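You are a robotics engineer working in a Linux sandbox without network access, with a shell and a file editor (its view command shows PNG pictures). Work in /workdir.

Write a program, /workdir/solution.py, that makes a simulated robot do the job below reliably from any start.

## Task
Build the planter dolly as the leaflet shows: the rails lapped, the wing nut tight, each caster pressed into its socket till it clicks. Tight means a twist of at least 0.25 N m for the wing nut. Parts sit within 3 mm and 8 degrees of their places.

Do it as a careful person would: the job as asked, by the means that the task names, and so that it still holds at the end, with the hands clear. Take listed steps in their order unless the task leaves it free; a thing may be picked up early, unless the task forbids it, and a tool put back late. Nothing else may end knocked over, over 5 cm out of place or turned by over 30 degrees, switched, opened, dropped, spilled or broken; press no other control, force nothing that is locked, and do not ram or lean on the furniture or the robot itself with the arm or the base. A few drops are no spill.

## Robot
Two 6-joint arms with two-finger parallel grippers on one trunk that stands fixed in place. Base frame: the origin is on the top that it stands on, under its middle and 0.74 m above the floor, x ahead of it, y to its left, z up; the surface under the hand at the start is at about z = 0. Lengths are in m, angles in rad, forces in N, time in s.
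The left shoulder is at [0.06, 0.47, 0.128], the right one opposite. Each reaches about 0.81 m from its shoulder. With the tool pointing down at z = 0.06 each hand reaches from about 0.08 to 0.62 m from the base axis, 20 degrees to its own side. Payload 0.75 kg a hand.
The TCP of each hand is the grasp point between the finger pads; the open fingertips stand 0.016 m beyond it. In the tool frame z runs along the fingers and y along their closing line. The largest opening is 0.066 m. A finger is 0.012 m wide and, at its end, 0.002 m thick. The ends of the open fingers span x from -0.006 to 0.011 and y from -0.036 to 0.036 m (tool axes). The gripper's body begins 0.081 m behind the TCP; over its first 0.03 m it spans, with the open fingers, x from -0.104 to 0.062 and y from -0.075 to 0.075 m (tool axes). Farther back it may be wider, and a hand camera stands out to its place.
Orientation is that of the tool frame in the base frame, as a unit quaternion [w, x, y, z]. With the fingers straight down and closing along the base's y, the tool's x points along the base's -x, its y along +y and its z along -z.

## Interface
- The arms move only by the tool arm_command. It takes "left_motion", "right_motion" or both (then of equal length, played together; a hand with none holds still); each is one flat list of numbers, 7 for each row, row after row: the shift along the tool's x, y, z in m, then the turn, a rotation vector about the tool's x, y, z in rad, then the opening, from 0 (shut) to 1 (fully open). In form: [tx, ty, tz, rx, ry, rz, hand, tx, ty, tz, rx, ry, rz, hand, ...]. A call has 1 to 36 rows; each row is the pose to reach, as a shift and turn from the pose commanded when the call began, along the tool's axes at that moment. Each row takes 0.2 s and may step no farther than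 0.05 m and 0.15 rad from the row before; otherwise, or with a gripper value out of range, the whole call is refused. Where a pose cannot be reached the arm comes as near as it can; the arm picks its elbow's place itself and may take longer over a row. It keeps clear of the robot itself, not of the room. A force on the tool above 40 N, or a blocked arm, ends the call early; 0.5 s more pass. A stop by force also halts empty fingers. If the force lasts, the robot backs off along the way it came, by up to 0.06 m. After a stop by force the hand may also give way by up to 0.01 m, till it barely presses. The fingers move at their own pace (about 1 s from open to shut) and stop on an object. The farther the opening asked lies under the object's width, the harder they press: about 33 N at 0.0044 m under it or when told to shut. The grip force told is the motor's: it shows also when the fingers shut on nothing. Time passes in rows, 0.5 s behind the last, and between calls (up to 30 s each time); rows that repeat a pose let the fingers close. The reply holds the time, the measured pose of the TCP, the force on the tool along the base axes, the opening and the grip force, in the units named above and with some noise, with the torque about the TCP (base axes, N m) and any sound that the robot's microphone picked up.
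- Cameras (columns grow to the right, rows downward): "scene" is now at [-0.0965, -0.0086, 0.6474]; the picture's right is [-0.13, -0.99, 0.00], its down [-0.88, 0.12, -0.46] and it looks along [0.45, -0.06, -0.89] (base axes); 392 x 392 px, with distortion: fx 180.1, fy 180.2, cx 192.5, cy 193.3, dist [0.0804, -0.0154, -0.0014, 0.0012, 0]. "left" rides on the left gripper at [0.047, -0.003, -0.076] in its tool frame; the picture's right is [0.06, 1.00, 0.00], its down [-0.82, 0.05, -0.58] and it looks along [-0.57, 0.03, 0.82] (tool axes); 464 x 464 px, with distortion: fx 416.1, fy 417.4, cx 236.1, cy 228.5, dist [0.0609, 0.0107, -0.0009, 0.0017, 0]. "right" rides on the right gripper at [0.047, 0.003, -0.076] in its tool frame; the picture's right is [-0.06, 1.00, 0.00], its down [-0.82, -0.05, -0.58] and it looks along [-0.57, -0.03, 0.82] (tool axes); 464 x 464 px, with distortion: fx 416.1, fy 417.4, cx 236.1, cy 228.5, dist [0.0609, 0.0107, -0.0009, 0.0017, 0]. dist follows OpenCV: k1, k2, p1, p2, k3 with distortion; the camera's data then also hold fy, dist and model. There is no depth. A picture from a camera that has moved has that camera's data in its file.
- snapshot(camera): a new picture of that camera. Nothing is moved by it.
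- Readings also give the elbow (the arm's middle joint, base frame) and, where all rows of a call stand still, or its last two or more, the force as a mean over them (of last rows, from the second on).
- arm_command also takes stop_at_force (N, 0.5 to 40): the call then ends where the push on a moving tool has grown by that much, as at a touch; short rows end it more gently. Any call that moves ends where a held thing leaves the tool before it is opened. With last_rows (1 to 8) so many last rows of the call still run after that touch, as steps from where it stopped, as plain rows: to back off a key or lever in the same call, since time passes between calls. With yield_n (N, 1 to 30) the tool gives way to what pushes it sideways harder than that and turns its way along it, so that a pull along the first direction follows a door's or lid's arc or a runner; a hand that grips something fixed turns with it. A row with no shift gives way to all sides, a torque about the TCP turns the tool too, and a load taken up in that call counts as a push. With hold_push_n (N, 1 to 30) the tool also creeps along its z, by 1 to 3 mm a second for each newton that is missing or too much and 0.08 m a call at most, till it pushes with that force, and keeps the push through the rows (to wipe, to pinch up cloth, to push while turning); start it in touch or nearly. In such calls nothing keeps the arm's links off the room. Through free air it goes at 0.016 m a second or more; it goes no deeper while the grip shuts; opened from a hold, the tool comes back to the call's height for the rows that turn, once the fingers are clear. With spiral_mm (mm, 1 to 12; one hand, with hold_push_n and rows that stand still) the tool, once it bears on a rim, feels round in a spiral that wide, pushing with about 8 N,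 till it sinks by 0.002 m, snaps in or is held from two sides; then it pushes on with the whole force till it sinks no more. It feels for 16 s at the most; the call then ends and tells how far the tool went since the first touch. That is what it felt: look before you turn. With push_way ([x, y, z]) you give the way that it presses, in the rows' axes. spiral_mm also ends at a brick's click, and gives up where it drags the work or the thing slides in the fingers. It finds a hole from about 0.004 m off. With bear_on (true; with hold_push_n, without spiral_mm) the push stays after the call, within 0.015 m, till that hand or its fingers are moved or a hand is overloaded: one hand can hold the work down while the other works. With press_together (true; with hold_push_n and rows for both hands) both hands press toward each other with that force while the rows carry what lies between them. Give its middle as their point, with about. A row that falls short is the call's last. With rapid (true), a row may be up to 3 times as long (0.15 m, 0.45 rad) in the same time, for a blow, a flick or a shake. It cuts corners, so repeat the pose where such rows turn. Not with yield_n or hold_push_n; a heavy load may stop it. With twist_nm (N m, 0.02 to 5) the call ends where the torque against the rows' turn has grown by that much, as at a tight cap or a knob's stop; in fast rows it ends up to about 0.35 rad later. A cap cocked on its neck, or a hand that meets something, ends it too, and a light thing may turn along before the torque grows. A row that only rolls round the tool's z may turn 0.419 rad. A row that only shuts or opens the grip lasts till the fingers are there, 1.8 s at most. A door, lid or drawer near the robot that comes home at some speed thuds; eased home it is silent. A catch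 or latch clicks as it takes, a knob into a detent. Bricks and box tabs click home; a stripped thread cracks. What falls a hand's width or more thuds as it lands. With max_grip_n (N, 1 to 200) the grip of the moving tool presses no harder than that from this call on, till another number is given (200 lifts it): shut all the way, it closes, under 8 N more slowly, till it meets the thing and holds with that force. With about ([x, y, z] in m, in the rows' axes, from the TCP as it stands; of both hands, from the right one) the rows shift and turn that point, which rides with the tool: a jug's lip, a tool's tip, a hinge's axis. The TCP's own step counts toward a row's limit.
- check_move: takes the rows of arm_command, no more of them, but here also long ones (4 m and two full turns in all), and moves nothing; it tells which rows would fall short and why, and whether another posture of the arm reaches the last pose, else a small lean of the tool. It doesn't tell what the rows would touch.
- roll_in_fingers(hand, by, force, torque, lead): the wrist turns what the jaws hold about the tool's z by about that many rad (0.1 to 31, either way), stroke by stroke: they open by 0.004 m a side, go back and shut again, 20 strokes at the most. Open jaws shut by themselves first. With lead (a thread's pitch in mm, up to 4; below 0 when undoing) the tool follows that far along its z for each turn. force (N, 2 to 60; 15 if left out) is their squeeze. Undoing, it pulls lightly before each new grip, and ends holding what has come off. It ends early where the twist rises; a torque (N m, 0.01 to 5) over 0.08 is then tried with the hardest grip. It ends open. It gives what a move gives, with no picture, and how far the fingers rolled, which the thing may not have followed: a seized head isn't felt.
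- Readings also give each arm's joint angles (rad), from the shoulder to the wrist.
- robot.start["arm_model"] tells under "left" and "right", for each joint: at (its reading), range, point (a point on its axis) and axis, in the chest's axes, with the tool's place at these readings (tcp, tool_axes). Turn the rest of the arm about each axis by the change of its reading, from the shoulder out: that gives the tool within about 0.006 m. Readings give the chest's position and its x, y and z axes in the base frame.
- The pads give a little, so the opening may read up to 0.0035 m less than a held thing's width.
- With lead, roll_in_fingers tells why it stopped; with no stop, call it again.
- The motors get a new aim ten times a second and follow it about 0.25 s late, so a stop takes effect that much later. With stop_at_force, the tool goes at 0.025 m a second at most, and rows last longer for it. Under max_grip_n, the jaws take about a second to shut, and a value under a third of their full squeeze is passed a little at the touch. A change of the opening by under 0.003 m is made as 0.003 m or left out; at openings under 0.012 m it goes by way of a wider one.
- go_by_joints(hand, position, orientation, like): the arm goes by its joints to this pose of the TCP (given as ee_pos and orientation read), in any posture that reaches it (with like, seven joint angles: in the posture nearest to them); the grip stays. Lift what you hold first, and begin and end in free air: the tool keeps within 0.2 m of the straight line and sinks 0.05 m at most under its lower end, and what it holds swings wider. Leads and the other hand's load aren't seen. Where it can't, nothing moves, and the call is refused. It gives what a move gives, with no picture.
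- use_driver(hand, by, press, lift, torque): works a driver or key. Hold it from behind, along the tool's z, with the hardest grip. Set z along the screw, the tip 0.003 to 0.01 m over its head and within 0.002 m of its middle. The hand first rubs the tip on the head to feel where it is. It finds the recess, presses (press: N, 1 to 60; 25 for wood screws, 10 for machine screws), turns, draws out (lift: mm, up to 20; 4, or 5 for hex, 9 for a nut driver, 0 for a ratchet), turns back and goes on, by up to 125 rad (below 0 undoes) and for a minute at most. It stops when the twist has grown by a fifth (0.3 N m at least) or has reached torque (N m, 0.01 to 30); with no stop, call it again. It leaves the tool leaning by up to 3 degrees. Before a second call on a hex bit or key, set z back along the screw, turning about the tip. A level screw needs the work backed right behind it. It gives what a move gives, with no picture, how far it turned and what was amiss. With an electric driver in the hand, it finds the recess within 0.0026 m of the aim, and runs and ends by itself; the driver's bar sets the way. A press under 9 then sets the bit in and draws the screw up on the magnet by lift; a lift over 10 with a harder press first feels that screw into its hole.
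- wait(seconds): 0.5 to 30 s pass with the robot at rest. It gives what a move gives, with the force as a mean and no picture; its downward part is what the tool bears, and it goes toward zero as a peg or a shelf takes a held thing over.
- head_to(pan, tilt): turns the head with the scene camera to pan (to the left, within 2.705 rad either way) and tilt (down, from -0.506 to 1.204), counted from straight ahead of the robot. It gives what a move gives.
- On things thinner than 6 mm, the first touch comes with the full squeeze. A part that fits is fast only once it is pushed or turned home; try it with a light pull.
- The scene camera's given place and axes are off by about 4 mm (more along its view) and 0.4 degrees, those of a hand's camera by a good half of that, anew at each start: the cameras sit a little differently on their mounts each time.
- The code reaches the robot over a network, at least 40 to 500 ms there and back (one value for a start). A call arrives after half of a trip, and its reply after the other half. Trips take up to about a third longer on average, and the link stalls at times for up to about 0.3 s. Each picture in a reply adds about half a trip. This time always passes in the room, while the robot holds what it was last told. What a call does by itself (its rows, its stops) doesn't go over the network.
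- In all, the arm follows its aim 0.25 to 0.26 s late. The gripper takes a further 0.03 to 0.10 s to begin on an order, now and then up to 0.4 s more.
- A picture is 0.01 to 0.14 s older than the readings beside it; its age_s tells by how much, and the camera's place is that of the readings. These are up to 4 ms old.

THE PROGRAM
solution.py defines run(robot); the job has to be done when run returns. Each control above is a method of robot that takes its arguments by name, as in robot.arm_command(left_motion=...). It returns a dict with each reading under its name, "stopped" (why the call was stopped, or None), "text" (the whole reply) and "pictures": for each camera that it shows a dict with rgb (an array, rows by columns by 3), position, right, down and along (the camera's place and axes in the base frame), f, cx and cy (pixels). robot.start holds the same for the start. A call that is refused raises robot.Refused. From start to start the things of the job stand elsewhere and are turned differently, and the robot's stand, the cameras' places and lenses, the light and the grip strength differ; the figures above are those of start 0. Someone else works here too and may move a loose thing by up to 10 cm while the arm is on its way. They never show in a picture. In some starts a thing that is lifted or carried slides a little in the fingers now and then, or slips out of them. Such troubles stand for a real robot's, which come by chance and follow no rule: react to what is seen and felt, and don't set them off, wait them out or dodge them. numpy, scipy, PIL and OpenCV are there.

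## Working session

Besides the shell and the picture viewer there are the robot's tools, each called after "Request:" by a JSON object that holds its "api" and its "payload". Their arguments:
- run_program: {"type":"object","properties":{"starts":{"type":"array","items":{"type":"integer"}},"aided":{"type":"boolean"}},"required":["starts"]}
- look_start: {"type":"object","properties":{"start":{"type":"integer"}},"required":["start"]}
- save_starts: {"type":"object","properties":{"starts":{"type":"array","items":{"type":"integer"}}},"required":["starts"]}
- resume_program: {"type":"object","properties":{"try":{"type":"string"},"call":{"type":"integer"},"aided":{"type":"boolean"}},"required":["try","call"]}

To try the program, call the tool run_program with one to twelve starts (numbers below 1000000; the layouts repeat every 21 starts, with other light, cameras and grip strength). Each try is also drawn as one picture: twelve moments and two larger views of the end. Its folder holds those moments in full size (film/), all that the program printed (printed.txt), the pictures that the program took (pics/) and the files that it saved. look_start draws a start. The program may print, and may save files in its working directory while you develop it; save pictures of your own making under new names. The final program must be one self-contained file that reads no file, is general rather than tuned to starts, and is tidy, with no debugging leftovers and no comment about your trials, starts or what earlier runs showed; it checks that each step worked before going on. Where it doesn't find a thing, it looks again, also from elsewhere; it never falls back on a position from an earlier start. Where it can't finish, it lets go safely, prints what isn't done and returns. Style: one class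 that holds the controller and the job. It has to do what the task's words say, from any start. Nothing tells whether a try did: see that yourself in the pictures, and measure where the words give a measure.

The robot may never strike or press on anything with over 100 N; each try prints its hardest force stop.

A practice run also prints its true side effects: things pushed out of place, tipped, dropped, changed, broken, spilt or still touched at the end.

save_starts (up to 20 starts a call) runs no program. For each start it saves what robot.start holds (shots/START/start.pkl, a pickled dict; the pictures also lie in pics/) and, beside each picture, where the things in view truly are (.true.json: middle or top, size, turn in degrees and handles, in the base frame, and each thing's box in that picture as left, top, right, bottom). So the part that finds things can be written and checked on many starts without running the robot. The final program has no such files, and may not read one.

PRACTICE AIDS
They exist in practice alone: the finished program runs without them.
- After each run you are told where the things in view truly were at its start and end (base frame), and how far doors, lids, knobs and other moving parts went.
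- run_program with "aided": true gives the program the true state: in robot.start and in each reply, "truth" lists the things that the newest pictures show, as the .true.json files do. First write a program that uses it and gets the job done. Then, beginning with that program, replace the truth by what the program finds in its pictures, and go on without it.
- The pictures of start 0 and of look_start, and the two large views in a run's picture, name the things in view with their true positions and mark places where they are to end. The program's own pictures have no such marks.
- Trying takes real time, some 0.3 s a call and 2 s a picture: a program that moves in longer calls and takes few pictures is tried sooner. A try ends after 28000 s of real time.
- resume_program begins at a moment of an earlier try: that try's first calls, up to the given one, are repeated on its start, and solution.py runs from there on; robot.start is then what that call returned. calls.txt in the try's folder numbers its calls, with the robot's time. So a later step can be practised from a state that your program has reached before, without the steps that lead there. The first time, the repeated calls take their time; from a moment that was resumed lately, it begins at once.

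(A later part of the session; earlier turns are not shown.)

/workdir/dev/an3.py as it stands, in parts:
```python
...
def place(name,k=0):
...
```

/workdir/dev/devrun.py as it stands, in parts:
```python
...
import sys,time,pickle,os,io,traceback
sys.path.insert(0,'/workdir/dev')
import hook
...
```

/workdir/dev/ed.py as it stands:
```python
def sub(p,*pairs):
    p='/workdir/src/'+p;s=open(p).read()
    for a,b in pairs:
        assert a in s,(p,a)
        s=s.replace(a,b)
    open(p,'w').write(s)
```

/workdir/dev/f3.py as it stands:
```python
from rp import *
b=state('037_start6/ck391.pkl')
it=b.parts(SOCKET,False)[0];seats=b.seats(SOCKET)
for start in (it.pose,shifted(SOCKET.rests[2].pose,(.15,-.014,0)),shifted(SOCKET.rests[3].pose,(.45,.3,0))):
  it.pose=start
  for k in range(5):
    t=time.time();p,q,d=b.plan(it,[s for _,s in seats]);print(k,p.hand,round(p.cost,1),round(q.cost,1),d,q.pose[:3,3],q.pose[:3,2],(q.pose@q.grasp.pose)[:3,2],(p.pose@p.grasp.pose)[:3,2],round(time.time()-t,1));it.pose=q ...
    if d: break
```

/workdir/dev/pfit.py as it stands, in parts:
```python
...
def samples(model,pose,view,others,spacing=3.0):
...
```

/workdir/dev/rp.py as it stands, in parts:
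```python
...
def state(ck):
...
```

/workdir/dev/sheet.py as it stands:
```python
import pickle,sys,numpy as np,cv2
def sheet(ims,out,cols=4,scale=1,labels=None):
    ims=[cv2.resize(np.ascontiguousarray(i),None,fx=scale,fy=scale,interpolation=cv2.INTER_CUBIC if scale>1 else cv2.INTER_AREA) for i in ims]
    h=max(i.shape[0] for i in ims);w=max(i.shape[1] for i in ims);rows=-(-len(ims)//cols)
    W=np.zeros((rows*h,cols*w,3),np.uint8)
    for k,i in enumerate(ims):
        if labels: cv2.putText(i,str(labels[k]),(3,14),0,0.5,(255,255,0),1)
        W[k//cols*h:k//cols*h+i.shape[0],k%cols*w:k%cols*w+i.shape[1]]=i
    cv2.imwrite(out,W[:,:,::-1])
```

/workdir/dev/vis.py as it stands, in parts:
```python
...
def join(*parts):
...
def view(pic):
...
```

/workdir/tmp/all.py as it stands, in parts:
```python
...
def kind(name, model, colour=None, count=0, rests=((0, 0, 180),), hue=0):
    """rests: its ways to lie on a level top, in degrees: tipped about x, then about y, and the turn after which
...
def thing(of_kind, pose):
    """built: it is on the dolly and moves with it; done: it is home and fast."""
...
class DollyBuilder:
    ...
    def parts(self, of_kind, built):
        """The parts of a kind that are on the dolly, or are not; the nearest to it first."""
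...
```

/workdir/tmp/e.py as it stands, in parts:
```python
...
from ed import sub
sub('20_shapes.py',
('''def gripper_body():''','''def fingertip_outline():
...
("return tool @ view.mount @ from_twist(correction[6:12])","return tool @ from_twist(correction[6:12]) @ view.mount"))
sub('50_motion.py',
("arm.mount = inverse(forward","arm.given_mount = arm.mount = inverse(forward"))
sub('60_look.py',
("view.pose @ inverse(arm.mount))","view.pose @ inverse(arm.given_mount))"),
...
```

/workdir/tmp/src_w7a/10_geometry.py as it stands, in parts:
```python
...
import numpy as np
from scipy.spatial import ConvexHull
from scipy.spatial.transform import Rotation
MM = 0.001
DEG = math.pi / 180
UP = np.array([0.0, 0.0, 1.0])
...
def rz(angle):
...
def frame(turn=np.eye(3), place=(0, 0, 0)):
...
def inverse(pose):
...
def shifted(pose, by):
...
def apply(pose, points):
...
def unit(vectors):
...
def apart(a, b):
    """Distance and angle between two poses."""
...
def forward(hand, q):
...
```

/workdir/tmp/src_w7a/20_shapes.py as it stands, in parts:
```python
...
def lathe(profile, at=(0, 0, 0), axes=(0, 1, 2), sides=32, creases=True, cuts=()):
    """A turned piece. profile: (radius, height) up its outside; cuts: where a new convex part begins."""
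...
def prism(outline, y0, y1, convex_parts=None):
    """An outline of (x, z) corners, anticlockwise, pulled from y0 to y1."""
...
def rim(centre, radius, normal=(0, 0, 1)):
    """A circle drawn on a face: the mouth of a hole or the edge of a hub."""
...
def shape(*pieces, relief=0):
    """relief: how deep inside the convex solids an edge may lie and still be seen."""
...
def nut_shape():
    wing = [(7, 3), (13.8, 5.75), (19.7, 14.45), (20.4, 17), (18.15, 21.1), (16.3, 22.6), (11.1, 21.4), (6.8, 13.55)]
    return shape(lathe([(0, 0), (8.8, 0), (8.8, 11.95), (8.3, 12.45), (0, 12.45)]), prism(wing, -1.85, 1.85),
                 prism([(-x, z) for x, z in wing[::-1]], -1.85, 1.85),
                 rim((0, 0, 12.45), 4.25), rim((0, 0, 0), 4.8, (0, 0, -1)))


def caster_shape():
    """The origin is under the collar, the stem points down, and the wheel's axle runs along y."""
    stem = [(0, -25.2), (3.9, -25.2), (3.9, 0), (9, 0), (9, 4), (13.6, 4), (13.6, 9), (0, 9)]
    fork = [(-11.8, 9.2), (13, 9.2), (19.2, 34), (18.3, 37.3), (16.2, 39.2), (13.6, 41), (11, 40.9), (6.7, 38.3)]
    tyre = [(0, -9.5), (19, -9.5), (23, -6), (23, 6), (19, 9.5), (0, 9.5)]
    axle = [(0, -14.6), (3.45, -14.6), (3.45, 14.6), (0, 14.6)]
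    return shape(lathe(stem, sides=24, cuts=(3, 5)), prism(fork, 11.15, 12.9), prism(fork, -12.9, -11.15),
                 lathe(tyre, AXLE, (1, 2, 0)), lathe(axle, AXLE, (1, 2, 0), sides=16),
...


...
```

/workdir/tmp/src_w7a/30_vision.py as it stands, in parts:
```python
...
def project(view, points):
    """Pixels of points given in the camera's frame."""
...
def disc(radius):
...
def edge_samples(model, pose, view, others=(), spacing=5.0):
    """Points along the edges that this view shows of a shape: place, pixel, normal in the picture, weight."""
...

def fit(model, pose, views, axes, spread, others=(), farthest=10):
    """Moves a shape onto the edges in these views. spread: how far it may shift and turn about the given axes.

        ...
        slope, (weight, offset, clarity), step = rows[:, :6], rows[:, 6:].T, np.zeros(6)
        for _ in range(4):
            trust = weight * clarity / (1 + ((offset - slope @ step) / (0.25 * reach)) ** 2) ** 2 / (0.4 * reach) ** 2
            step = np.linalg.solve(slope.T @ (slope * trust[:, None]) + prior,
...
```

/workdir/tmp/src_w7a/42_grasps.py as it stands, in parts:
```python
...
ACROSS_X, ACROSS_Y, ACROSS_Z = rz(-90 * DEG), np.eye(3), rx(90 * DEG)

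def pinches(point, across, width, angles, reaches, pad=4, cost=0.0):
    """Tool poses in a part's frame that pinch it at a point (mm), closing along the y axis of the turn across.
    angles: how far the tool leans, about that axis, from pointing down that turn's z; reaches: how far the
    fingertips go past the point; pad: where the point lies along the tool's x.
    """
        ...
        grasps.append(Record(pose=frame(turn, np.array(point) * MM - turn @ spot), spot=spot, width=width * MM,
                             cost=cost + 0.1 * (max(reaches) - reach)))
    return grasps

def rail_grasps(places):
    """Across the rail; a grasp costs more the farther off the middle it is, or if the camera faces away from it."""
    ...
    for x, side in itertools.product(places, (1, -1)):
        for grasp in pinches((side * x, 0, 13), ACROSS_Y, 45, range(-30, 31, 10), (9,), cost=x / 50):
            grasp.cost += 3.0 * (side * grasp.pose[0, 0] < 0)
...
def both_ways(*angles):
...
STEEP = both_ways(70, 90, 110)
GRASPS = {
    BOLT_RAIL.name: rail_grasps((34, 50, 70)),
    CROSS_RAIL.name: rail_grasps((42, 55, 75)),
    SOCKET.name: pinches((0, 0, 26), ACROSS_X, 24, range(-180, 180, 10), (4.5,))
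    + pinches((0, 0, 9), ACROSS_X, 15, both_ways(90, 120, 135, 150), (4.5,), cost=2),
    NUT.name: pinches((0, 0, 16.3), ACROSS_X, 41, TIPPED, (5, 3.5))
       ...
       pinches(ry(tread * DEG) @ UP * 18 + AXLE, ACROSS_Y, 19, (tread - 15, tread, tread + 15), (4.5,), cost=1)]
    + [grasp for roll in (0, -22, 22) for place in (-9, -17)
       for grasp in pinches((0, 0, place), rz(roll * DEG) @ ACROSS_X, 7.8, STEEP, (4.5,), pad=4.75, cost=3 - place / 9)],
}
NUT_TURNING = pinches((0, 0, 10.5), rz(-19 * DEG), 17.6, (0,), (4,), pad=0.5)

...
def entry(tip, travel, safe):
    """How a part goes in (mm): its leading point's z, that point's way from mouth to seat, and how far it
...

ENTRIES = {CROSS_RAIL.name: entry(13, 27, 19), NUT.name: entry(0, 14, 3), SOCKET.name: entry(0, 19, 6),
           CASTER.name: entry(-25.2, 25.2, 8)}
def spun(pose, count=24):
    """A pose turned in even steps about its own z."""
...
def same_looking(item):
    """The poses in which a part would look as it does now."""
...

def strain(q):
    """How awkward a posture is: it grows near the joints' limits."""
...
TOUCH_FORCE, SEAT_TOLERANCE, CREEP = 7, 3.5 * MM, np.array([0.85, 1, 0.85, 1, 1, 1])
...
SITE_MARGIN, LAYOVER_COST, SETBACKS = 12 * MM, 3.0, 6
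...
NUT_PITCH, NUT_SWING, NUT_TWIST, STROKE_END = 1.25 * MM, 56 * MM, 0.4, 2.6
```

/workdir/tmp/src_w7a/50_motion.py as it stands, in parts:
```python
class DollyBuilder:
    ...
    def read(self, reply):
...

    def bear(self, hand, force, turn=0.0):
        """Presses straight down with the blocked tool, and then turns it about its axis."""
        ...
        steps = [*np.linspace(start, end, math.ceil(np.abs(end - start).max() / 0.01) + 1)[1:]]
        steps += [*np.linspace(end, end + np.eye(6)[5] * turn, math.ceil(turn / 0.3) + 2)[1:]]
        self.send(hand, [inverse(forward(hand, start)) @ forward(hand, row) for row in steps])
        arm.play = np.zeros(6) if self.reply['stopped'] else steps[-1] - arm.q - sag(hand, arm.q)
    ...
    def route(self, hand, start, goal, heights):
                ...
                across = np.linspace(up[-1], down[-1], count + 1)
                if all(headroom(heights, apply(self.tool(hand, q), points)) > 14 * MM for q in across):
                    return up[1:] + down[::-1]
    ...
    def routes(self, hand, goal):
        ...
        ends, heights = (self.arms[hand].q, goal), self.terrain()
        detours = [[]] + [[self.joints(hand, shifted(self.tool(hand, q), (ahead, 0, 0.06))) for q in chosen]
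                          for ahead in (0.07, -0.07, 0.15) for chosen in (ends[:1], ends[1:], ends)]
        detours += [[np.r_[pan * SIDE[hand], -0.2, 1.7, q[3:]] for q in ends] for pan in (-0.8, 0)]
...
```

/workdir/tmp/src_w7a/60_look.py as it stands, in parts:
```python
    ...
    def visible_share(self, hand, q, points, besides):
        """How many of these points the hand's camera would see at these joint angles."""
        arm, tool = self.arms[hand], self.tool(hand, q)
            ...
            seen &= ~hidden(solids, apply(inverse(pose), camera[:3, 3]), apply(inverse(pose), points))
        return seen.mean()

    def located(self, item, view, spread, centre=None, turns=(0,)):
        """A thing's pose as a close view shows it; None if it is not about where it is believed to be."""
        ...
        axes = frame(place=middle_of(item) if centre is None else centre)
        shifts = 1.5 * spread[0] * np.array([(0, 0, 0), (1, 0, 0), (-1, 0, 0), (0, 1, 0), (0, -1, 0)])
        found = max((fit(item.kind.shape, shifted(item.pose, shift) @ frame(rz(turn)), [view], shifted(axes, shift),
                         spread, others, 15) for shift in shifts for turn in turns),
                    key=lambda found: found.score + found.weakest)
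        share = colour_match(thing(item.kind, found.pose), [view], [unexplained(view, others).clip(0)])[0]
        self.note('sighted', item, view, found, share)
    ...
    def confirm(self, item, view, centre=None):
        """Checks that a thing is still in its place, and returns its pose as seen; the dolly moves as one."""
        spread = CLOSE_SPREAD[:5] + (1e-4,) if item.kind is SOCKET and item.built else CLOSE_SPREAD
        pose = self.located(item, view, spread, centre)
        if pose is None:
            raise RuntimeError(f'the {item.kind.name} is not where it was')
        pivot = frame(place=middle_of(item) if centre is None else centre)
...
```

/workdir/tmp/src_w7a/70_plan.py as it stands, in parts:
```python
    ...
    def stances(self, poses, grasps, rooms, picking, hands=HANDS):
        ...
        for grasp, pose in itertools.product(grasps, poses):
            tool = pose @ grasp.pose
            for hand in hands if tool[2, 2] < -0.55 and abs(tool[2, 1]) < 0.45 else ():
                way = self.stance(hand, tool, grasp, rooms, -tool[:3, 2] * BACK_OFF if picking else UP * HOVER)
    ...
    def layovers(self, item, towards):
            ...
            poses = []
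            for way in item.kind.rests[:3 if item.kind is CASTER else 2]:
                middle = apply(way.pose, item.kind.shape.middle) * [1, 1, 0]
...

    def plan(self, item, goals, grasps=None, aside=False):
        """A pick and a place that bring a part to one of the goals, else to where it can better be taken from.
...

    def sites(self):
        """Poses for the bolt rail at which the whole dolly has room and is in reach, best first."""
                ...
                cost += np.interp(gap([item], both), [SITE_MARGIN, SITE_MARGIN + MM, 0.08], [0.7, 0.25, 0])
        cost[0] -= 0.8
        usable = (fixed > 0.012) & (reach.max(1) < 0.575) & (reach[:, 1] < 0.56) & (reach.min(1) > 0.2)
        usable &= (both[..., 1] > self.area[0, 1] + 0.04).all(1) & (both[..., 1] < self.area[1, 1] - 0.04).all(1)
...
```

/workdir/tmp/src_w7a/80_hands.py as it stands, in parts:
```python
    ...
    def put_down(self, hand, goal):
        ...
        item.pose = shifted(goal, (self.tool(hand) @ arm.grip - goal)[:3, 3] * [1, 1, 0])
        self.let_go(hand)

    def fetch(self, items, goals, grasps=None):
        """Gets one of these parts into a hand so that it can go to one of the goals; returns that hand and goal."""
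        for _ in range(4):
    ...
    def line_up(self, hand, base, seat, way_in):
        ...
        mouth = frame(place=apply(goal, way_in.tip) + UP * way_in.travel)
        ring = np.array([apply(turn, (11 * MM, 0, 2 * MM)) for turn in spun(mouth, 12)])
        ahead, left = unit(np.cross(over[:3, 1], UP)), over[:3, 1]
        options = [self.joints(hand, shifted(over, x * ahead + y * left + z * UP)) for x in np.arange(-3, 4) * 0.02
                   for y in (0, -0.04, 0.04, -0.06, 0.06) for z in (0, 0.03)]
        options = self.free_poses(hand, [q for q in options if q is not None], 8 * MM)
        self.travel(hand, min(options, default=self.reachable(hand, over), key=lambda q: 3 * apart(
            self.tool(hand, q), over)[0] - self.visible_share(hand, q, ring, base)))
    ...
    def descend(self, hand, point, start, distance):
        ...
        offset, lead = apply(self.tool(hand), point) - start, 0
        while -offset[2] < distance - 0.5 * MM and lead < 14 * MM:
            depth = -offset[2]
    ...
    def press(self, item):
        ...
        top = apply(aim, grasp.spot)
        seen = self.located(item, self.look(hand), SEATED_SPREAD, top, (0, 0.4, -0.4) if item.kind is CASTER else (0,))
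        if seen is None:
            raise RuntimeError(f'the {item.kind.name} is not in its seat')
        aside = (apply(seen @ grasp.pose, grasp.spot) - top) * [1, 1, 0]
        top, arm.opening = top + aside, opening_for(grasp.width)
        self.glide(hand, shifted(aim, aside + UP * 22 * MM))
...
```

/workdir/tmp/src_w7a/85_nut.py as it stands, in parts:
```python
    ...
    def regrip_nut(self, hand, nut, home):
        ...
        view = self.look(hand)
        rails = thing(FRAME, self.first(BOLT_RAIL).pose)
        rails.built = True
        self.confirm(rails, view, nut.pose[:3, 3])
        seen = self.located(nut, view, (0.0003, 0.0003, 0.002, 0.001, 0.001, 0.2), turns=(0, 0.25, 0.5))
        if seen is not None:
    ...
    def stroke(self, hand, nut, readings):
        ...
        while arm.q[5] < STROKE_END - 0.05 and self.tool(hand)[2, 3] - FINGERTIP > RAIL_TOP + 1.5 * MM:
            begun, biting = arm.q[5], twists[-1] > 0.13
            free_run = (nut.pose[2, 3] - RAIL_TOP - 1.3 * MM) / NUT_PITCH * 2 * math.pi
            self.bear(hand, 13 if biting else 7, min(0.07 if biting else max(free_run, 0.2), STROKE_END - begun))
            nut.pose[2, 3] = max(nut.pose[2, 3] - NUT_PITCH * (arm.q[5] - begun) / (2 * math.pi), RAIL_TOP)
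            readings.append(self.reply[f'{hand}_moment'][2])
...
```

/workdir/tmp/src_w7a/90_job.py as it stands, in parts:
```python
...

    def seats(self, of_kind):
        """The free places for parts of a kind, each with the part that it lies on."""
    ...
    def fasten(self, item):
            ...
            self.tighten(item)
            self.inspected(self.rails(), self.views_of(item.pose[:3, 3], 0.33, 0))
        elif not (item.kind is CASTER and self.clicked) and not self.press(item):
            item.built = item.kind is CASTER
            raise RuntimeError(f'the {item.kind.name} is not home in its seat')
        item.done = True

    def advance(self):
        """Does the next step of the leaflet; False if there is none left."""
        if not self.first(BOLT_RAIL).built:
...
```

```bash
cd /workdir; cat > tmp/ed8a.py <<'EOF'
import sys;sys.path.insert(0,'/workdir/dev')
from ed import sub
sub('20_shapes.py',
('''    wing = [(7, 3), (13.8, 5.75), (19.7, 14.45), (20.4, 17), (18.15, 21.1), (16.3, 22.6), (11.1, 21.4), (6.8, 13.55)]
    return shape(lathe([(0, 0), (8.8, 0), (8.8, 11.95), (8.3, 12.45), (0, 12.45)]), prism(wing, -1.85, 1.85),
                 prism([(-x, z) for x, z in wing[::-1]], -1.85, 1.85),
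                 rim((0, 0, 12.45), 4.25), rim((0, 0, 0), 4.8, (0, 0, -1)))''',
'''    wing = [(7, 3), (14, 5.85), (19.95, 14.4), (20.6, 16.7), (18.55, 21.5), (16.3, 22.9), (11.2, 21.6), (6.75, 13.2)]
    return shape(lathe([(0, 0), (9.05, 0), (9.05, 12.2), (8.55, 12.7), (0, 12.7)]), prism(wing, -1.9, 1.9),
                 prism([(-x, z) for x, z in wing[::-1]], -1.9, 1.9),
                 rim((0, 0, 12.7), 4.3), rim((0, 0, 0), 4.8, (0, 0, -1)))'''),
('(13.6, 4), (13.6, 9), (0, 9)]','(13.4, 4), (13.4, 9), (0, 9)]'),
('tyre = [(0, -9.5), (19, -9.5), (23, -6), (23, 6), (19, 9.5), (0, 9.5)]','tyre = [(0, -9.5), (18.9, -9.5), (22.85, -6), (22.85, 6), (18.9, 9.5), (0, 9.5)]'),
('axle = [(0, -14.6), (3.45, -14.6), (3.45, 14.6), (0, 14.6)]','axle = [(0, -14.4), (3.3, -14.4), (3.3, 14.4), (0, 14.4)]'),
('prism(fork, 11.15, 12.9), prism(fork, -12.9, -11.15)','prism(fork, 11.2, 12.75), prism(fork, -12.75, -11.2)'))

sub('42_grasps.py',
('def pinches(point, across, width, angles, reaches, pad=4, cost=0.0):','def pinches(point, across, width, angles, reaches, pad=4, cost=0.0, early=0):'),
('''    fingertips go past the point; pad: where the point lies along the tool's x.''',
 '''    fingertips go past the point; pad: where the point lies along the tool's x; early: how far above its
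    seat the part has to be let go.'''),
('''cost=cost + 0.1 * (max(reaches) - reach)))''','''cost=cost + 0.1 * (max(reaches) - reach), early=early * MM))'''),
('def rail_grasps(places):','def rail_grasps(places, cost):'),
('cost=x / 50):','cost=cost + x / 50):'),
('rail_grasps((34, 50, 70)),','rail_grasps((34, 50, 70), 0),'),
('''rail_grasps((42, 55, 75)),''','''rail_grasps((42, 55, 75), 8)
    + pinches((0, 0, 22.5), ACROSS_Y, 45, (0, -10, 10), (3,), pad=4.75, early=10),'''),
('both_ways(90, 120, 135, 150), (4.5,), cost=2)','both_ways(120, 135, 150), (4.5,), cost=2)'),
('''    + [grasp for roll in (0, -22, 22) for place in (-9, -17)
       for grasp in pinches((0, 0, place), rz(roll * DEG) @ ACROSS_X, 7.8, STEEP, (4.5,), pad=4.75, cost=3 - place / 9)],''',
'''    + [grasp for roll in (0, -22, 22) for place, angles in ((-11, both_ways(110)), (-18.5, STEEP))
       for grasp in pinches((0, 0, place), rz(roll * DEG) @ ACROSS_X, 7.8, angles, (4.5,), pad=4.75, cost=3 - place / 9)],'''),
('rz(-19 * DEG), 17.6,','rz(-19 * DEG), 18,'),
('entry(13, 27, 19), NUT.name: entry(0, 14, 3)','entry(13, 27, 17.5), NUT.name: entry(0, 14, 2)'),
('''def strain(q):''','''def one_of_each(ways):
    """Of ways sorted by cost, the cheapest for each hand and grasp."""
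    return sorted({(way.hand, id(way.grasp)): way for way in ways[::-1]}.values(), key=lambda way: way.cost)


def strain(q):'''))

sub('30_vision.py',
('''def fit(model, pose, views, axes, spread, others=(), farthest=10):''',
'''def edge_maps(view):
    """For each of eight directions across an edge: how clear such an edge is at or right beside each pixel."""
    energy, maps = (view.gx * view.gx + view.gy * view.gy).sum(2) + 1e-3, []
    for angle in np.arange(8) * math.pi / 8:
        across = ((view.gx * math.cos(angle) + view.gy * math.sin(angle)) ** 2).sum(2)
        strength = np.sqrt(across) * (across / energy) ** 4
        maps.append(cv2.dilate(strength / (strength + 5), disc(2)) * view.free)
    return np.pad(maps, ((0, 0), (1, 1), (1, 1)))


def likely_moves(samples, view, centre, stray, swing):
    """The three moves over the table that best lay these samples on edges, within a shift of stray and a turn of
    swing about the centre."""
    if len(samples.weights) < 8:
        return []
    some = slice(None, None, math.ceil(len(samples.weights) / 150))
    maps, into = edge_maps(view), inverse(view.pose)
    arms, normals = apply(view.pose, samples.places[some]) - centre, samples.normals[some]
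    step = 3.5 * np.median(samples.places[:, 2]) / view.f
    shifts, turns = (np.linspace(-span, span, 2 * math.ceil(span / pace) + 1)
                     for span, pace in ((stray, step), (swing, step / np.linalg.norm(arms[:, :2], axis=1).max())))
    places = np.array(list(itertools.product(shifts, shifts, [0]))) + centre
    merits = []
    for turn in turns:
        pixels = project(view, apply(into, arms @ rz(turn).T + places[:, None]))
        columns, rows = np.rint(pixels + 1).astype(int).clip(0, np.array(maps.shape[:0:-1]) - 1).transpose(2, 0, 1)
        across = np.arctan2(normals[:, 1], normals[:, 0]) + turn * into[2, 2]
        merits.append(maps[np.rint(across * 8 / math.pi).astype(int) % 8, rows, columns] @ samples.weights[some])
    merits = np.reshape(merits, (len(turns), len(shifts), len(shifts)))
    peaks = sorted(np.argwhere(merits >= maximum_filter(merits, 5)), key=lambda peak: -merits[tuple(peak)])
    return [frame(rz(turns[k]), centre + (shifts[i], shifts[j], 0)) @ frame(place=-centre) for k, i, j in peaks[:3]]


def fit(model, pose, views, axes, spread, others=(), farthest=10):'''))
sub('10_geometry.py',('from scipy.spatial import ConvexHull','from scipy.ndimage import maximum_filter\nfrom scipy.spatial import ConvexHull'))

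sub('60_look.py',
('''        """How many of these points the hand's camera would see at these joint angles."""''',
 '''        """How many of these points the hand's camera would see at these joint angles, and how nearly from above."""'''),
('        return seen.mean()\n','        return (seen * unit(points - camera[:3, 3])[:, 2] ** 2).mean()\n'),
('def located(self, item, view, spread, centre=None, turns=(0,)):','def located(self, item, view, spread, centre=None, stray=0.02, swing=0.2):'),
('''        shifts = 1.5 * spread[0] * np.array([(0, 0, 0), (1, 0, 0), (-1, 0, 0), (0, 1, 0), (0, -1, 0)])
        found = max((fit(item.kind.shape, shifted(item.pose, shift) @ frame(rz(turn)), [view], shifted(axes, shift),
                         spread, others, 15) for shift in shifts for turn in turns),
                    key=lambda found: found.score + found.weakest)
''','''        moves = likely_moves(edge_samples(item.kind.shape, item.pose, view, others), view, axes[:3, 3], stray, swing)
        fits = [fit(item.kind.shape, item.pose, [view], axes, spread, others, 15)]
        fits += [fit(item.kind.shape, move @ item.pose, [view], move @ axes, spread, others, 7) for move in moves]
        found = max(fits, key=lambda found: found.score + found.weakest)
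'''),
('''        spread = CLOSE_SPREAD[:5] + (1e-4,) if item.kind is SOCKET and item.built else CLOSE_SPREAD
        pose = self.located(item, view, spread, centre)
        if pose is None:
''','''        if item.kind is SOCKET and abs(item.pose[2, 2]) > 0.9:
            pose = self.located(item, view, (*CLOSE_SPREAD[:5], 1e-4), centre, swing=0)
        else:
            pose = self.located(item, view, CLOSE_SPREAD, centre)
        if pose is None:
            item.done &= item.kind is not SOCKET
'''))

sub('50_motion.py',
('''    def bear(self, hand, force, turn=0.0):''','''    def bear(self, hand, force, turn=0.0, stride=0.3, **options):'''),
('math.ceil(turn / 0.3) + 2)[1:]]','math.ceil(turn / stride) + 2)[1:]]'),
('''@ forward(hand, row) for row in steps])''','''@ forward(hand, row) for row in steps], **options)'''),
('> 14 * MM for q in across):','> 14 * MM for q in across[1:-1]):'),
('''        detours = [[]] + [[self.joints(hand, shifted(self.tool(hand, q), (ahead, 0, 0.06))) for q in chosen]
                          for ahead in (0.07, -0.07, 0.15) for chosen in (ends[:1], ends[1:], ends)]''',
'''        detours = [[]] + [[self.joints(hand, shifted(self.tool(hand, q), (*aside, 0.06))) for q in chosen]
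                          for aside in ((0.07, 0), (-0.07, 0), (0, 0.07), (0, -0.07), (0.15, 0))
                          for chosen in (ends[:1], ends[1:], ends)]'''))

s=open('/workdir/src/70_plan.py').read()
a=s.index('    def plan(self');b=s.index('    def sites(self')
s=s[:a]+'''    def first_legs(self, picks, pose, rooms):
        """The cheapest of these picks with the place that puts the part down in this pose; None if there is none."""
        return self.paired(picks, [way for pick in picks
                                   for way in self.stances([pose], [pick.grasp], rooms, False, [pick.hand])])

    def onward(self, item, pose, places, rooms):
        """The cheapest of these places with the pick that takes the part from this pose; None if there is none."""
        poses = spun(pose, 12 if abs(pose[2, 2]) > 0.9 else 4) if item.kind is SOCKET else [pose]
        return self.paired([way for place in places
                            for way in self.stances(poses, [place.grasp], rooms, True, [place.hand])], places)

    def via_layover(self, item, picks, places, layovers, rooms, limit):
        """The pick and place that begin the cheapest way by a layover to one of the places, if it costs under limit."""
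        best, finds = None, 0
        for poses in layovers if places else ():
            if limit < picks[0].cost + places[0].cost + LAYOVER_COST + 3 or finds > 5:
                break
            for pose in poses:
                there = self.first_legs(picks, pose, rooms)
                onward = there and self.onward(item, pose, places, rooms)
                if onward and sum(way.cost for way in there + onward) + LAYOVER_COST < limit:
                    best, limit = there, sum(way.cost for way in there + onward) + LAYOVER_COST
            finds += limit < math.inf
        return best

    def plan(self, item, goals, grasps=None, aside=False):
        """A pick and a place that bring a part to one of the goals, else to where it can better be taken from.

        Returns the pick, the place, and whether that place is a goal.
        """
        rooms, usual = self.rooms([item]), GRASPS[item.kind.name]
        picks = self.stances(same_looking(item), usual if grasps is None else usual + grasps, rooms, True)
        places = self.stances(goals, grasps or usual, rooms, False)
        if item.kind in (SOCKET, CASTER):
            places = [way for way in places if (way.pose @ way.grasp.pose @ self.arms[way.hand].mount)[2, 2] < -0.6]
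        if not picks or not (places or aside):
            raise RuntimeError(f'there is no room to {"place" if picks else "take"} the {item.kind.name}')
        direct = None if aside else self.paired(picks, places)
        limit = direct[0].cost + direct[1].cost if direct else math.inf
        picks, places = one_of_each(picks), one_of_each(places)
        layovers = list(itertools.islice(self.layovers(item, goals[0][:3, 3]), 60))
        for _ in range(3):
            legs = self.via_layover(item, picks, places, layovers, rooms, limit)
            if aside and not legs:
                legs = next(filter(None, (self.first_legs(picks, pose, rooms) for pose in sum(layovers, []))), None)
            if legs or direct:
                return (*legs, False) if legs else (*direct, True)
            stepping = [pose for pose in sum(layovers[::6], []) if self.onward(item, pose, places, rooms)]
            places = one_of_each(self.stances(stepping, usual, rooms, False))
        raise RuntimeError(f'the {item.kind.name} cannot be brought any nearer')

'''+s[b:]
open('/workdir/src/70_plan.py','w').write(s)
sub('70_plan.py',
('''            tool = pose @ grasp.pose
''','''            tool = pose @ grasp.pose if picking else shifted(pose @ grasp.pose, UP * grasp.early)
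'''),
('''        cost[0] -= 0.8
        usable = (fixed > 0.012) &''','''        from_mast = np.linalg.norm(both, axis=2).min(1)
        cost += 40 * np.maximum(0.17 - from_mast, 0)
        cost[0] -= 0.8
        usable = (fixed > 0.012) & (from_mast > 0.125) &'''))

sub('80_hands.py',
('for _ in range(4):\n            item, (pick','for _ in range(5):\n            item, (pick'),
('ring = np.array([apply(turn, (11 * MM, 0, 2 * MM)) for turn in spun(mouth, 12)])',
 'ring = np.array([apply(turn, (radius * MM, 0, 2 * MM)) for turn in spun(mouth, 12) for radius in (10, 20)])'),
('for y in (0, -0.04, 0.04, -0.06, 0.06) for z','for y in (0, *both_ways(0.04, 0.06, 0.08)) for z'),
('key=lambda q: 3 * apart(','key=lambda q: 2.5 * apart('),
('while -offset[2] < distance - 0.5 * MM and lead < 14 * MM:','while -offset[2] < distance - 0.5 * MM and lead < 14 * MM and not self.reply[\'stopped\']:'),
('''        seen = self.located(item, self.look(hand), SEATED_SPREAD, top, (0, 0.4, -0.4) if item.kind is CASTER else (0,))
        if seen is None:
            raise RuntimeError(f'the {item.kind.name} is not in its seat')
        aside = (apply(seen @ grasp.pose, grasp.spot) - top) * [1, 1, 0]
''','''        shown = self.lapped() if item.kind is CROSS_RAIL else item
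        seen = self.located(shown, self.look(hand), SEATED_SPREAD, top, swing=0.5 if item.kind is CASTER else 0.1)
        if seen is None:
            raise RuntimeError(f'the {item.kind.name} is not in its seat')
        aside = (apply(seen @ inverse(shown.pose), top) - top) * [1, 1, 0]
'''))

sub('85_nut.py',
('''        rails = thing(FRAME, self.first(BOLT_RAIL).pose)
        rails.built = True
        self.confirm(rails, view, nut.pose[:3, 3])
        seen = self.located(nut, view, (0.0003, 0.0003, 0.002, 0.001, 0.001, 0.2), turns=(0, 0.25, 0.5))''',
'''        self.confirm(self.lapped(), view, nut.pose[:3, 3])
        seen = self.located(nut, view, (0.0003, 0.0003, 0.002, 0.001, 0.001, 0.2), stray=0, swing=0.6)'''),
('''            begun, biting = arm.q[5], twists[-1] > 0.13
            free_run = (nut.pose[2, 3] - RAIL_TOP - 1.3 * MM) / NUT_PITCH * 2 * math.pi
            self.bear(hand, 13 if biting else 7, min(0.07 if biting else max(free_run, 0.2), STROKE_END - begun))
''','''            begun = arm.q[5]
            if twists[-1] > 0.13 or self.reply['stopped']:
                self.bear(hand, 13, 0.05)
            else:
                stride = 0.06 if nut.pose[2, 3] < RAIL_TOP + 3.5 * MM else 0.3
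                self.bear(hand, 7, min(27 * stride, STROKE_END - begun), stride, twist_nm=0.12)
'''))

sub('90_job.py',
('''    def seats(self, of_kind):''','''    def lapped(self):
        """Both rails as one thing."""
        return Record(kind=FRAME, pose=self.first(BOLT_RAIL).pose, built=True, done=True)

    def seats(self, of_kind):'''),
('''        else:
            self.let_go(hand)

    def fasten''','''        else:
            item.done = of_kind is SOCKET and depth > SOCKET_NECK - SEAT_TOLERANCE
            self.let_go(hand)

    def fasten'''),
('''            self.inspected(self.rails(), self.views_of(item.pose[:3, 3], 0.33, 0))
''','''            item.done = True
            if not self.find_dolly(self.views_of(item.pose[:3, 3], 0.33, 0)):
                raise RuntimeError('the dolly is not where it was')
'''))
EOF
python3 tmp/ed8a.py && diff -rq src tmp/src_w7a; cd dev; time python3 f3.py
```

```text
Files src/10_geometry.py and tmp/src_w7a/10_geometry.py differ
Files src/20_shapes.py and tmp/src_w7a/20_shapes.py differ
Files src/30_vision.py and tmp/src_w7a/30_vision.py differ
Files src/42_grasps.py and tmp/src_w7a/42_grasps.py differ
Files src/50_motion.py and tmp/src_w7a/50_motion.py differ
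Files src/60_look.py and tmp/src_w7a/60_look.py differ
Files src/70_plan.py and tmp/src_w7a/70_plan.py differ
Files src/80_hands.py and tmp/src_w7a/80_hands.py differ
Files src/85_nut.py and tmp/src_w7a/85_nut.py differ
Files src/90_job.py and tmp/src_w7a/90_job.py differ
0 right 0.0 0.2 False [0.12 0.07 0.01] [ 0.87 -0.5   0.  ] [ 0.  0. -1.] [-0. -0. -1.] 5.6
1 left 1.7 1.5 False [0.16 0.12 0.  ] [0. 0. 1.] [ 0.77 -0.   -0.64] [-0.56  0.32 -0.77] 3.6
2 left 0.0 0.1 True [ 0.2  -0.03  0.01] [0. 0. 1.] [ 0.  0. -1.] [ 0.  0. -1.] 0.9Traceback (most recent call last):
  File "/workdir/dev/f3.py", line 7, in <module>
    t=time.time();p,q,d=b.plan(it,[s for _,s in seats]);print(k,p.hand,round(p.cost,1),round(q.cost,1),d,q.pose[:3,3],q.pose[:3,2],(q.pose@q.grasp.pose)[:3,2],(p.pose@p.grasp.pose)[:3,2],round(time.time()-t,1));it.pose=q.pose
                        ~~~~~~^^^^^^^^^^^^^^^^^^^^^^^^^
  File "/workdir/tmp/all.py", line 1484, in plan
    raise RuntimeError(f'the {item.kind.name} cannot be brought any nearer')
RuntimeError: the socket cannot be brought any nearer

real	0m42.201s
user	0m42.138s
sys	0m0.127s
```

```bash
cd /workdir/dev; cat > g1.py <<'EOF'
from rp import *
b=state('037_start6/ck391.pkl')
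it=b.parts(SOCKET,False)[0];seats=b.seats(SOCKET)
it.pose=shifted(SOCKET.rests[2].pose,(.15,-.014,0))
rooms=b.rooms([it]);G_=GRASPS['socket']
picks=one_of_each(b.stances(same_looking(it),G_,rooms,True))
print([(p.hand,[g is p.grasp for g in G_].index(True),round(p.cost,1)) for p in picks])
lay=list(itertools.islice(b.layovers(it,seats[0][1][:3,3]),60))
for poses in lay[::6]:
    print(poses[0][:3,3],''.join('x' if b.first_legs(picks,p,rooms) else '.' for p in poses))
places=one_of_each(b.stances([s for _,s in seats],G_,rooms,False))
for lev in range(3):
    print(lev,[(p.hand[0],[g is p.grasp for g in G_].index(True)) for p in places])
    for poses in lay[::6]:
        print(poses[0][:3,3],''.join('x' if b.onward(it,p,places,rooms) else '.' for p in poses))
    stepping=[pose for pose in sum(lay[::6], []) if b.onward(it, pose, places, rooms)]
    places=one_of_each(b.stances(stepping,G_,rooms,False))
EOF
python3 g1.py
```

```text
[('right', 82, np.float64(2.2)), ('right', 81, np.float64(2.2)), ('right', 83, np.float64(2.2)), ('right', 80, np.float64(2.2)), ('left', 83, np.float64(2.8)), ('left', 80, np.float64(2.8)), ('left', 82, np.float64(2.9)), ('left', 81, np.float64(2.9))]
[0.13 0.06 0.  ] ........................
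[0.13 0.12 0.  ] ........................
[0.1  0.15 0.  ] ........................
[ 0.43 -0.18  0.  ] ........................
[ 0.46 -0.18  0.  ] ........................
[ 0.46 -0.15  0.  ] ........................
[0.19 0.18 0.  ] ........................
[ 0.49 -0.21  0.  ] ........................
[0.19 0.21 0.  ] ........................
[ 0.43 -0.12  0.  ] ........................
0 [('r', 37), ('r', 36), ('r', 35), ('r', 38), ('r', 39), ('r', 34), ('l', 36), ('l', 37), ('l', 34), ('l', 39), ('l', 35), ('l', 38)]
[0.13 0.06 0.  ] xxxxxxxxxxxx............
[0.13 0.12 0.  ] xxxxxxxxxxxx............
[0.1  0.15 0.  ] xxxxxxxxxxxx............
[ 0.43 -0.18  0.  ] xxxxxxxxxxxx............
[ 0.46 -0.18  0.  ] xxxxxxxxxxxx............
[ 0.46 -0.15  0.  ] xxxxxxxxxxxx............
[0.19 0.18 0.  ] xxxxxxxxxxxx............
[ 0.49 -0.21  0.  ] xxxxxxxxxxxx............
[0.19 0.21 0.  ] xxxxxxxxxxxx............
[ 0.43 -0.12  0.  ] xxxxxxxxxxxx............
1 [('l', 36), ('l', 37), ('r', 37), ('r', 36), ('l', 38), ('l', 35), ('l', 39), ('l', 34), ('r', 39), ('r', 34), ('r', 35), ('r', 38), ('l', 40), ('l', 33), ('l', 41), ('l', 32), ('r', 41), ('r', 32), ('r', 40), ('r', 33), ('l', 42), ('l', 31), ('l', 43), ('l', 30), ('r', 43), ('r', 30), ('r', 42), ('r', 31), ('l', 44), ('l', 29), ('l', 45), ('l', 28), ('r', 45), ('r', 28), ('r', 29), ('r', 44), ('l', 46), ('l', 27), ('l', 47), ('l', 26), ('r', 47), ('r', 26), ('r', 46), ('r', 27)]
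[0.13 0.06 0.  ] xxxxxxxxxxxx.xxxxx.x....
[0.13 0.12 0.  ] xxxxxxxxxxxxxxxxxx.xx...
[0.1  0.15 0.  ] xxxxxxxxxxxx.xxxxx.xxx..
[ 0.43 -0.18  0.  ] xxxxxxxxxxxxxxx....xxx.x
[ 0.46 -0.18  0.  ] xxxxxxxxxxxxxx.....xxx.x
[ 0.46 -0.15  0.  ] xxxxxxxxxxxxxx.....xxx.x
[0.19 0.18 0.  ] xxxxxxxxxxxxxxxxxxx.xx..
[ 0.49 -0.21  0.  ] xxxxxxxxxxxxx......xxx.x
[0.19 0.21 0.  ] xxxxxxxxxxxxxxxxxxx.xxx.
[ 0.43 -0.12  0.  ] xxxxxxxxxxxxxxx....xx...
2 [('l', 36), ('l', 37), ('l', 18), ('l', 19), ('r', 37), ('r', 36), ('r', 19), ('r', 18), ('l', 38), ('l', 35), ('l', 20), ('l', 17), ('l', 39), ('l', 34), ('l', 16), ('r', 39), ('r', 34), ('r', 35), ('r', 38), ('r', 21), ('l', 21), ('r', 20), ('r', 16), ('r', 17), ('l', 40), ('l', 33), ('l', 15), ('l', 22), ('l', 41), ('l', 32), ('l', 23), ('r', 41), ('r', 32), ('r', 40), ('r', 33), ('r', 23), ('r', 22), ('r', 14), ('r', 15), ('l', 14), ('l', 42), ('l', 31), ('l', 13), ('l', 24), ('l', 43), ('l', 30), ('r', 43), ('r', 30), ('r', 42), ('r', 31), ('r', 25), ('l', 25), ('r', 12), ('r', 13), ('r', 24), ('l', 12), ('l', 29), ('l', 44), ('l', 11), ('l', 26), ('l', 45), ('l', 28), ('r', 45), ('r', 28), ('l', 27), ('r', 27), ('r', 10), ('r', 29), ('r', 44), ('r', 26), ('r', 11), ('l', 10), ('l', 46), ('l', 47), ('r', 47), ('r', 46), ('r', 8), ('l', 8), ('l', 75), ('r', 74), ('r', 75), ('l', 74), ('l', 79), ('r', 79), ('r', 78), ('l', 78)]
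[0.13 0.06 0.  ] xxxxxxxxxxxxxxxxxxxxxxxx
[0.13 0.12 0.  ] xxxxxxxxxxxxxxxxxxxxxxxx
[0.1  0.15 0.  ] xxxxxxxxxxxxxxxxxxxxxxxx
[ 0.43 -0.18  0.  ] xxxxxxxxxxxxxxxxxxxxxxxx
[ 0.46 -0.18  0.  ] xxxxxxxxxxxxxxxxxxxxxxxx
[ 0.46 -0.15  0.  ] xxxxxxxxxxxxxxxxxxxxxxxx
[0.19 0.18 0.  ] xxxxxxxxxxxxxxxxxxxxxxxx
[ 0.49 -0.21  0.  ] xxxxxxxxxxxxxxxxxxxxxxxx
[0.19 0.21 0.  ] xxxxxxxxxxxxxxxxxxxxxxxx
[ 0.43 -0.12  0.  ] xxxxxxxxxxxxxxxxxxxxxxxx
```

```bash
cd /workdir/dev; python3 - <<'EOF'
from ed import sub
sub('42_grasps.py',('both_ways(120, 135, 150), (4.5,), cost=2)','both_ways(120, 135, 145, 170), (4.5,), cost=2)'))
sub('70_plan.py',('item.kind.rests[:3 if item.kind is CASTER else 2]','item.kind.rests[:2 if item.kind is NUT else 3]'))
EOF
time python3 f3.py
```

```text
0 right 0.0 0.2 False [0.12 0.07 0.01] [ 0.87 -0.5   0.  ] [ 0.  0. -1.] [-0. -0. -1.] 6.8
1 left 1.7 1.5 False [0.16 0.12 0.  ] [0. 0. 1.] [ 0.77 -0.   -0.64] [-0.56  0.32 -0.77] 4.3
2 left 0.0 0.1 True [ 0.2  -0.03  0.01] [0. 0. 1.] [ 0.  0. -1.] [ 0.  0. -1.] 1.1
0 left 3.7 2.8 False [0.14 0.12 0.01] [ 1. -0.  0.] [ 0.82 -0.   -0.57] [-0.55  0.15 -0.82] 9.0
1 left 1.0 1.5 False [0.16 0.12 0.  ] [0. 0. 1.] [ 0.77 -0.   -0.64] [-0.64  0.   -0.77] 1.2
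2 left 0.0 0.1 True [ 0.2  -0.03  0.01] [0. 0. 1.] [ 0.  0. -1.] [ 0.  0. -1.] 1.1
0 left 0.9 1.0 False [0.46 0.27 0.  ] [0. 0. 1.] [ 0.   -0.64 -0.77] [ 0.17  0.59 -0.79] 1.3
1 left 0.0 0.1 True [ 0.2  -0.03  0.01] [0. 0. 1.] [ 0.  0. -1.] [ 0.  0. -1.] 1.0
real	0m27.192s
user	0m27.137s
sys	0m0.091s
```

```bash
cd /workdir/dev; (python3 b12.py 0 1 2 3 4 5 6 7 8 9 > ../tmp/p0.txt 2>&1 &  python3 b12.py 10 11 12 13 14 15 16 17 18 19 > ../tmp/p1.txt 2>&1; wait); cat ../tmp/p0.txt ../tmp/p1.txt
```

```text
Traceback (most recent call last):
  File "/workdir/dev/b12.py", line 20, in <module>
    b=world(s);fake(b);t=time.time()
  File "/workdir/dev/b11.py", line 4, in world
    st=pickle.load(open(f'shots/{s}/start.pkl','rb'));b=DollyBuilder(Record(start=st));b.things=[];b.area=np.array([[-.04,-.58],[.76,.53]])
                   ~~~~^^^^^^^^^^^^^^^^^^^^^^^^^^^^^
FileNotFoundError: [Errno 2] No such file or directory: 'shots/0/start.pkl'
Traceback (most recent call last):
  File "/workdir/dev/b12.py", line 20, in <module>
    b=world(s);fake(b);t=time.time()
  File "/workdir/dev/b11.py", line 4, in world
    st=pickle.load(open(f'shots/{s}/start.pkl','rb'));b=DollyBuilder(Record(start=st));b.things=[];b.area=np.array([[-.04,-.58],[.76,.53]])
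                   ~~~~^^^^^^^^^^^^^^^^^^^^^^^^^^^^^
FileNotFoundError: [Errno 2] No such file or directory: 'shots/10/start.pkl'
```

```bash
cd /workdir; (python3 dev/b12.py 0 1 2 3 4 5 6 7 8 9 > tmp/p0.txt 2>&1 &  python3 dev/b12.py 10 11 12 13 14 15 16 17 18 19 > tmp/p1.txt 2>&1; wait); cat tmp/p0.txt tmp/p1.txt
```

```text
0 29 casR(0)v bolR(0)v croL(0). winL(2)v winL(1)v winR(0). socL(0). socR(1)v socR(0). socL(0). socL(1)v socR(0). casR(1). casR(3)v casR(1). casR(0)v casR(1). casR(1). 
1 22 socR(0)v bolR(0)v croR(0). winR(1)v winR(0). socR(0). socR(0). socL(0). socL(0)v socR(1). casR(1). casR(1). casR(2). casR(1). 
2 20 bolR(1)v croL(0). winL(2)v winL(1)v winL(0). socL(0). socL(0). socL(0). socL(1). casL(0)v casL(1). casL(0)v casL(1). casR(0)v casR(1). casR(2). 
3 25 casR(0)v bolR(0)v croL(0). winL(1)v winL(0). socL(0). socL(0). socL(0). socL(2)v socR(0). casR(3)v casR(1). casR(4). casR(1). casR(1). 
4 19 socR(0)v winR(0)v casL(0)v bolR(0)v croL(0). winR(1)v winR(0). socR(0). socR(0). socL(0). socL(3). casR(1). casR(1). casR(2). casL(2). 
5 24 casR(0)v bolR(0)v croL(0). winL(2)v winL(1)v winL(0). socL(0). socL(0). socL(0)v socR(0). socL(0)v socR(0). casR(0)v casR(1). casR(3). casR(1). casR(0)v casR(2). 
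6 18 socR(0)v casR(0)v bolR(1)v croR(0). winR(5)v winR(0). socR(0). socR(0). socR(0). socL(0)v socR(0). casR(1). casR(4). casR(1). casR(0)v casR(2). 
7 17 socR(0)v bolR(0)v croR(0). winR(1)v winR(0). socR(0). socR(0). socL(0). socL(0). casR(1). casR(0)v casR(1). casR(1). casR(3)v casR(1). 
8 23 bolL(1)v croL(0). winR(0)v winR(1)v winR(0). socL(0). socL(0). socL(0). socL(1)v socR(0). casR(2). casR(0)v casR(1). casR(2). casR(2). 
9 21 casR(0)v casR(0)v bolL(1)v croL(0). winL(1)v winL(1)v winL(0). socL(0). socL(0). socL(0). socL(0). casR(1). casR(0)v casL(2). casR(1). casR(0)v casR(1). 
10 20 bolL(0)v croL(0). winL(0)v winL(1)v winL(0). socL(0). socL(0). socL(0). socL(0). casR(1)v casR(1). casL(2). casR(0)v casR(2). casR(0)v casR(1). 
11 17 bolL(0)v croL(0). winL(1)v winL(0). socL(0). socL(0). socL(0). socL(0). casR(2). casL(1)v casL(1). casR(0)v casR(1). casR(0)v casL(1). 
12 20 bolL(0)v croL(0). winL(1)v winL(1)v winL(0). socL(0). socL(0). socL(0). socL(0). casL(1)v casL(1). casR(0)v casR(1). casL(1)v casL(1). casR(1). 
13 23 croL(0). winR(0)v winR(1)v winR(0). socL(0). socL(0). socL(1)v socR(0). FAIL the socket cannot be brought any nearer
14 17 socR(0)v socR(0)v bolR(1)v croL(0). winL(1)v winL(0). socR(0). socR(0). socL(0). socL(0). casR(3). casR(1). casR(1). casR(2). 
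15 21 winL(0)v bolR(0)v croL(0). winL(1)v winL(0). socL(0). socL(0). socR(0). socL(1)v socR(0). casR(1). casR(3). casR(0)v casL(1). casR(3). 
16 28 socL(0)v casL(0)v bolL(1)v croL(0). winL(0)v winL(1)v winL(0). socL(0). socL(0). socL(0). socL(0)v socR(0). casR(0)v casL(1). casR(0)v casR(1). casL(1). casR(1). 
17 21 casR(0)v bolL(0)v croL(0). winL(0)v winL(1)v winL(0). socL(0). socL(0). socL(0). socL(0). casR(1)v casL(1). casR(1). casR(3)v casR(1). casR(1). 
18 19 bolR(0)v croL(0). winR(0)v winR(1)v winR(0). socL(0). socL(0). socL(0). socL(0)v socR(0). casR(3). casR(1). casR(1). casR(0)v casR(1). 
19 26 casR(0)v bolR(0)v casL(0)v croL(0). winR(2)v winR(0). socR(0). socL(0). socL(0). socL(1)v socR(0). casL(1). casR(2). casR(1). casR(1)v casR(1). 
```

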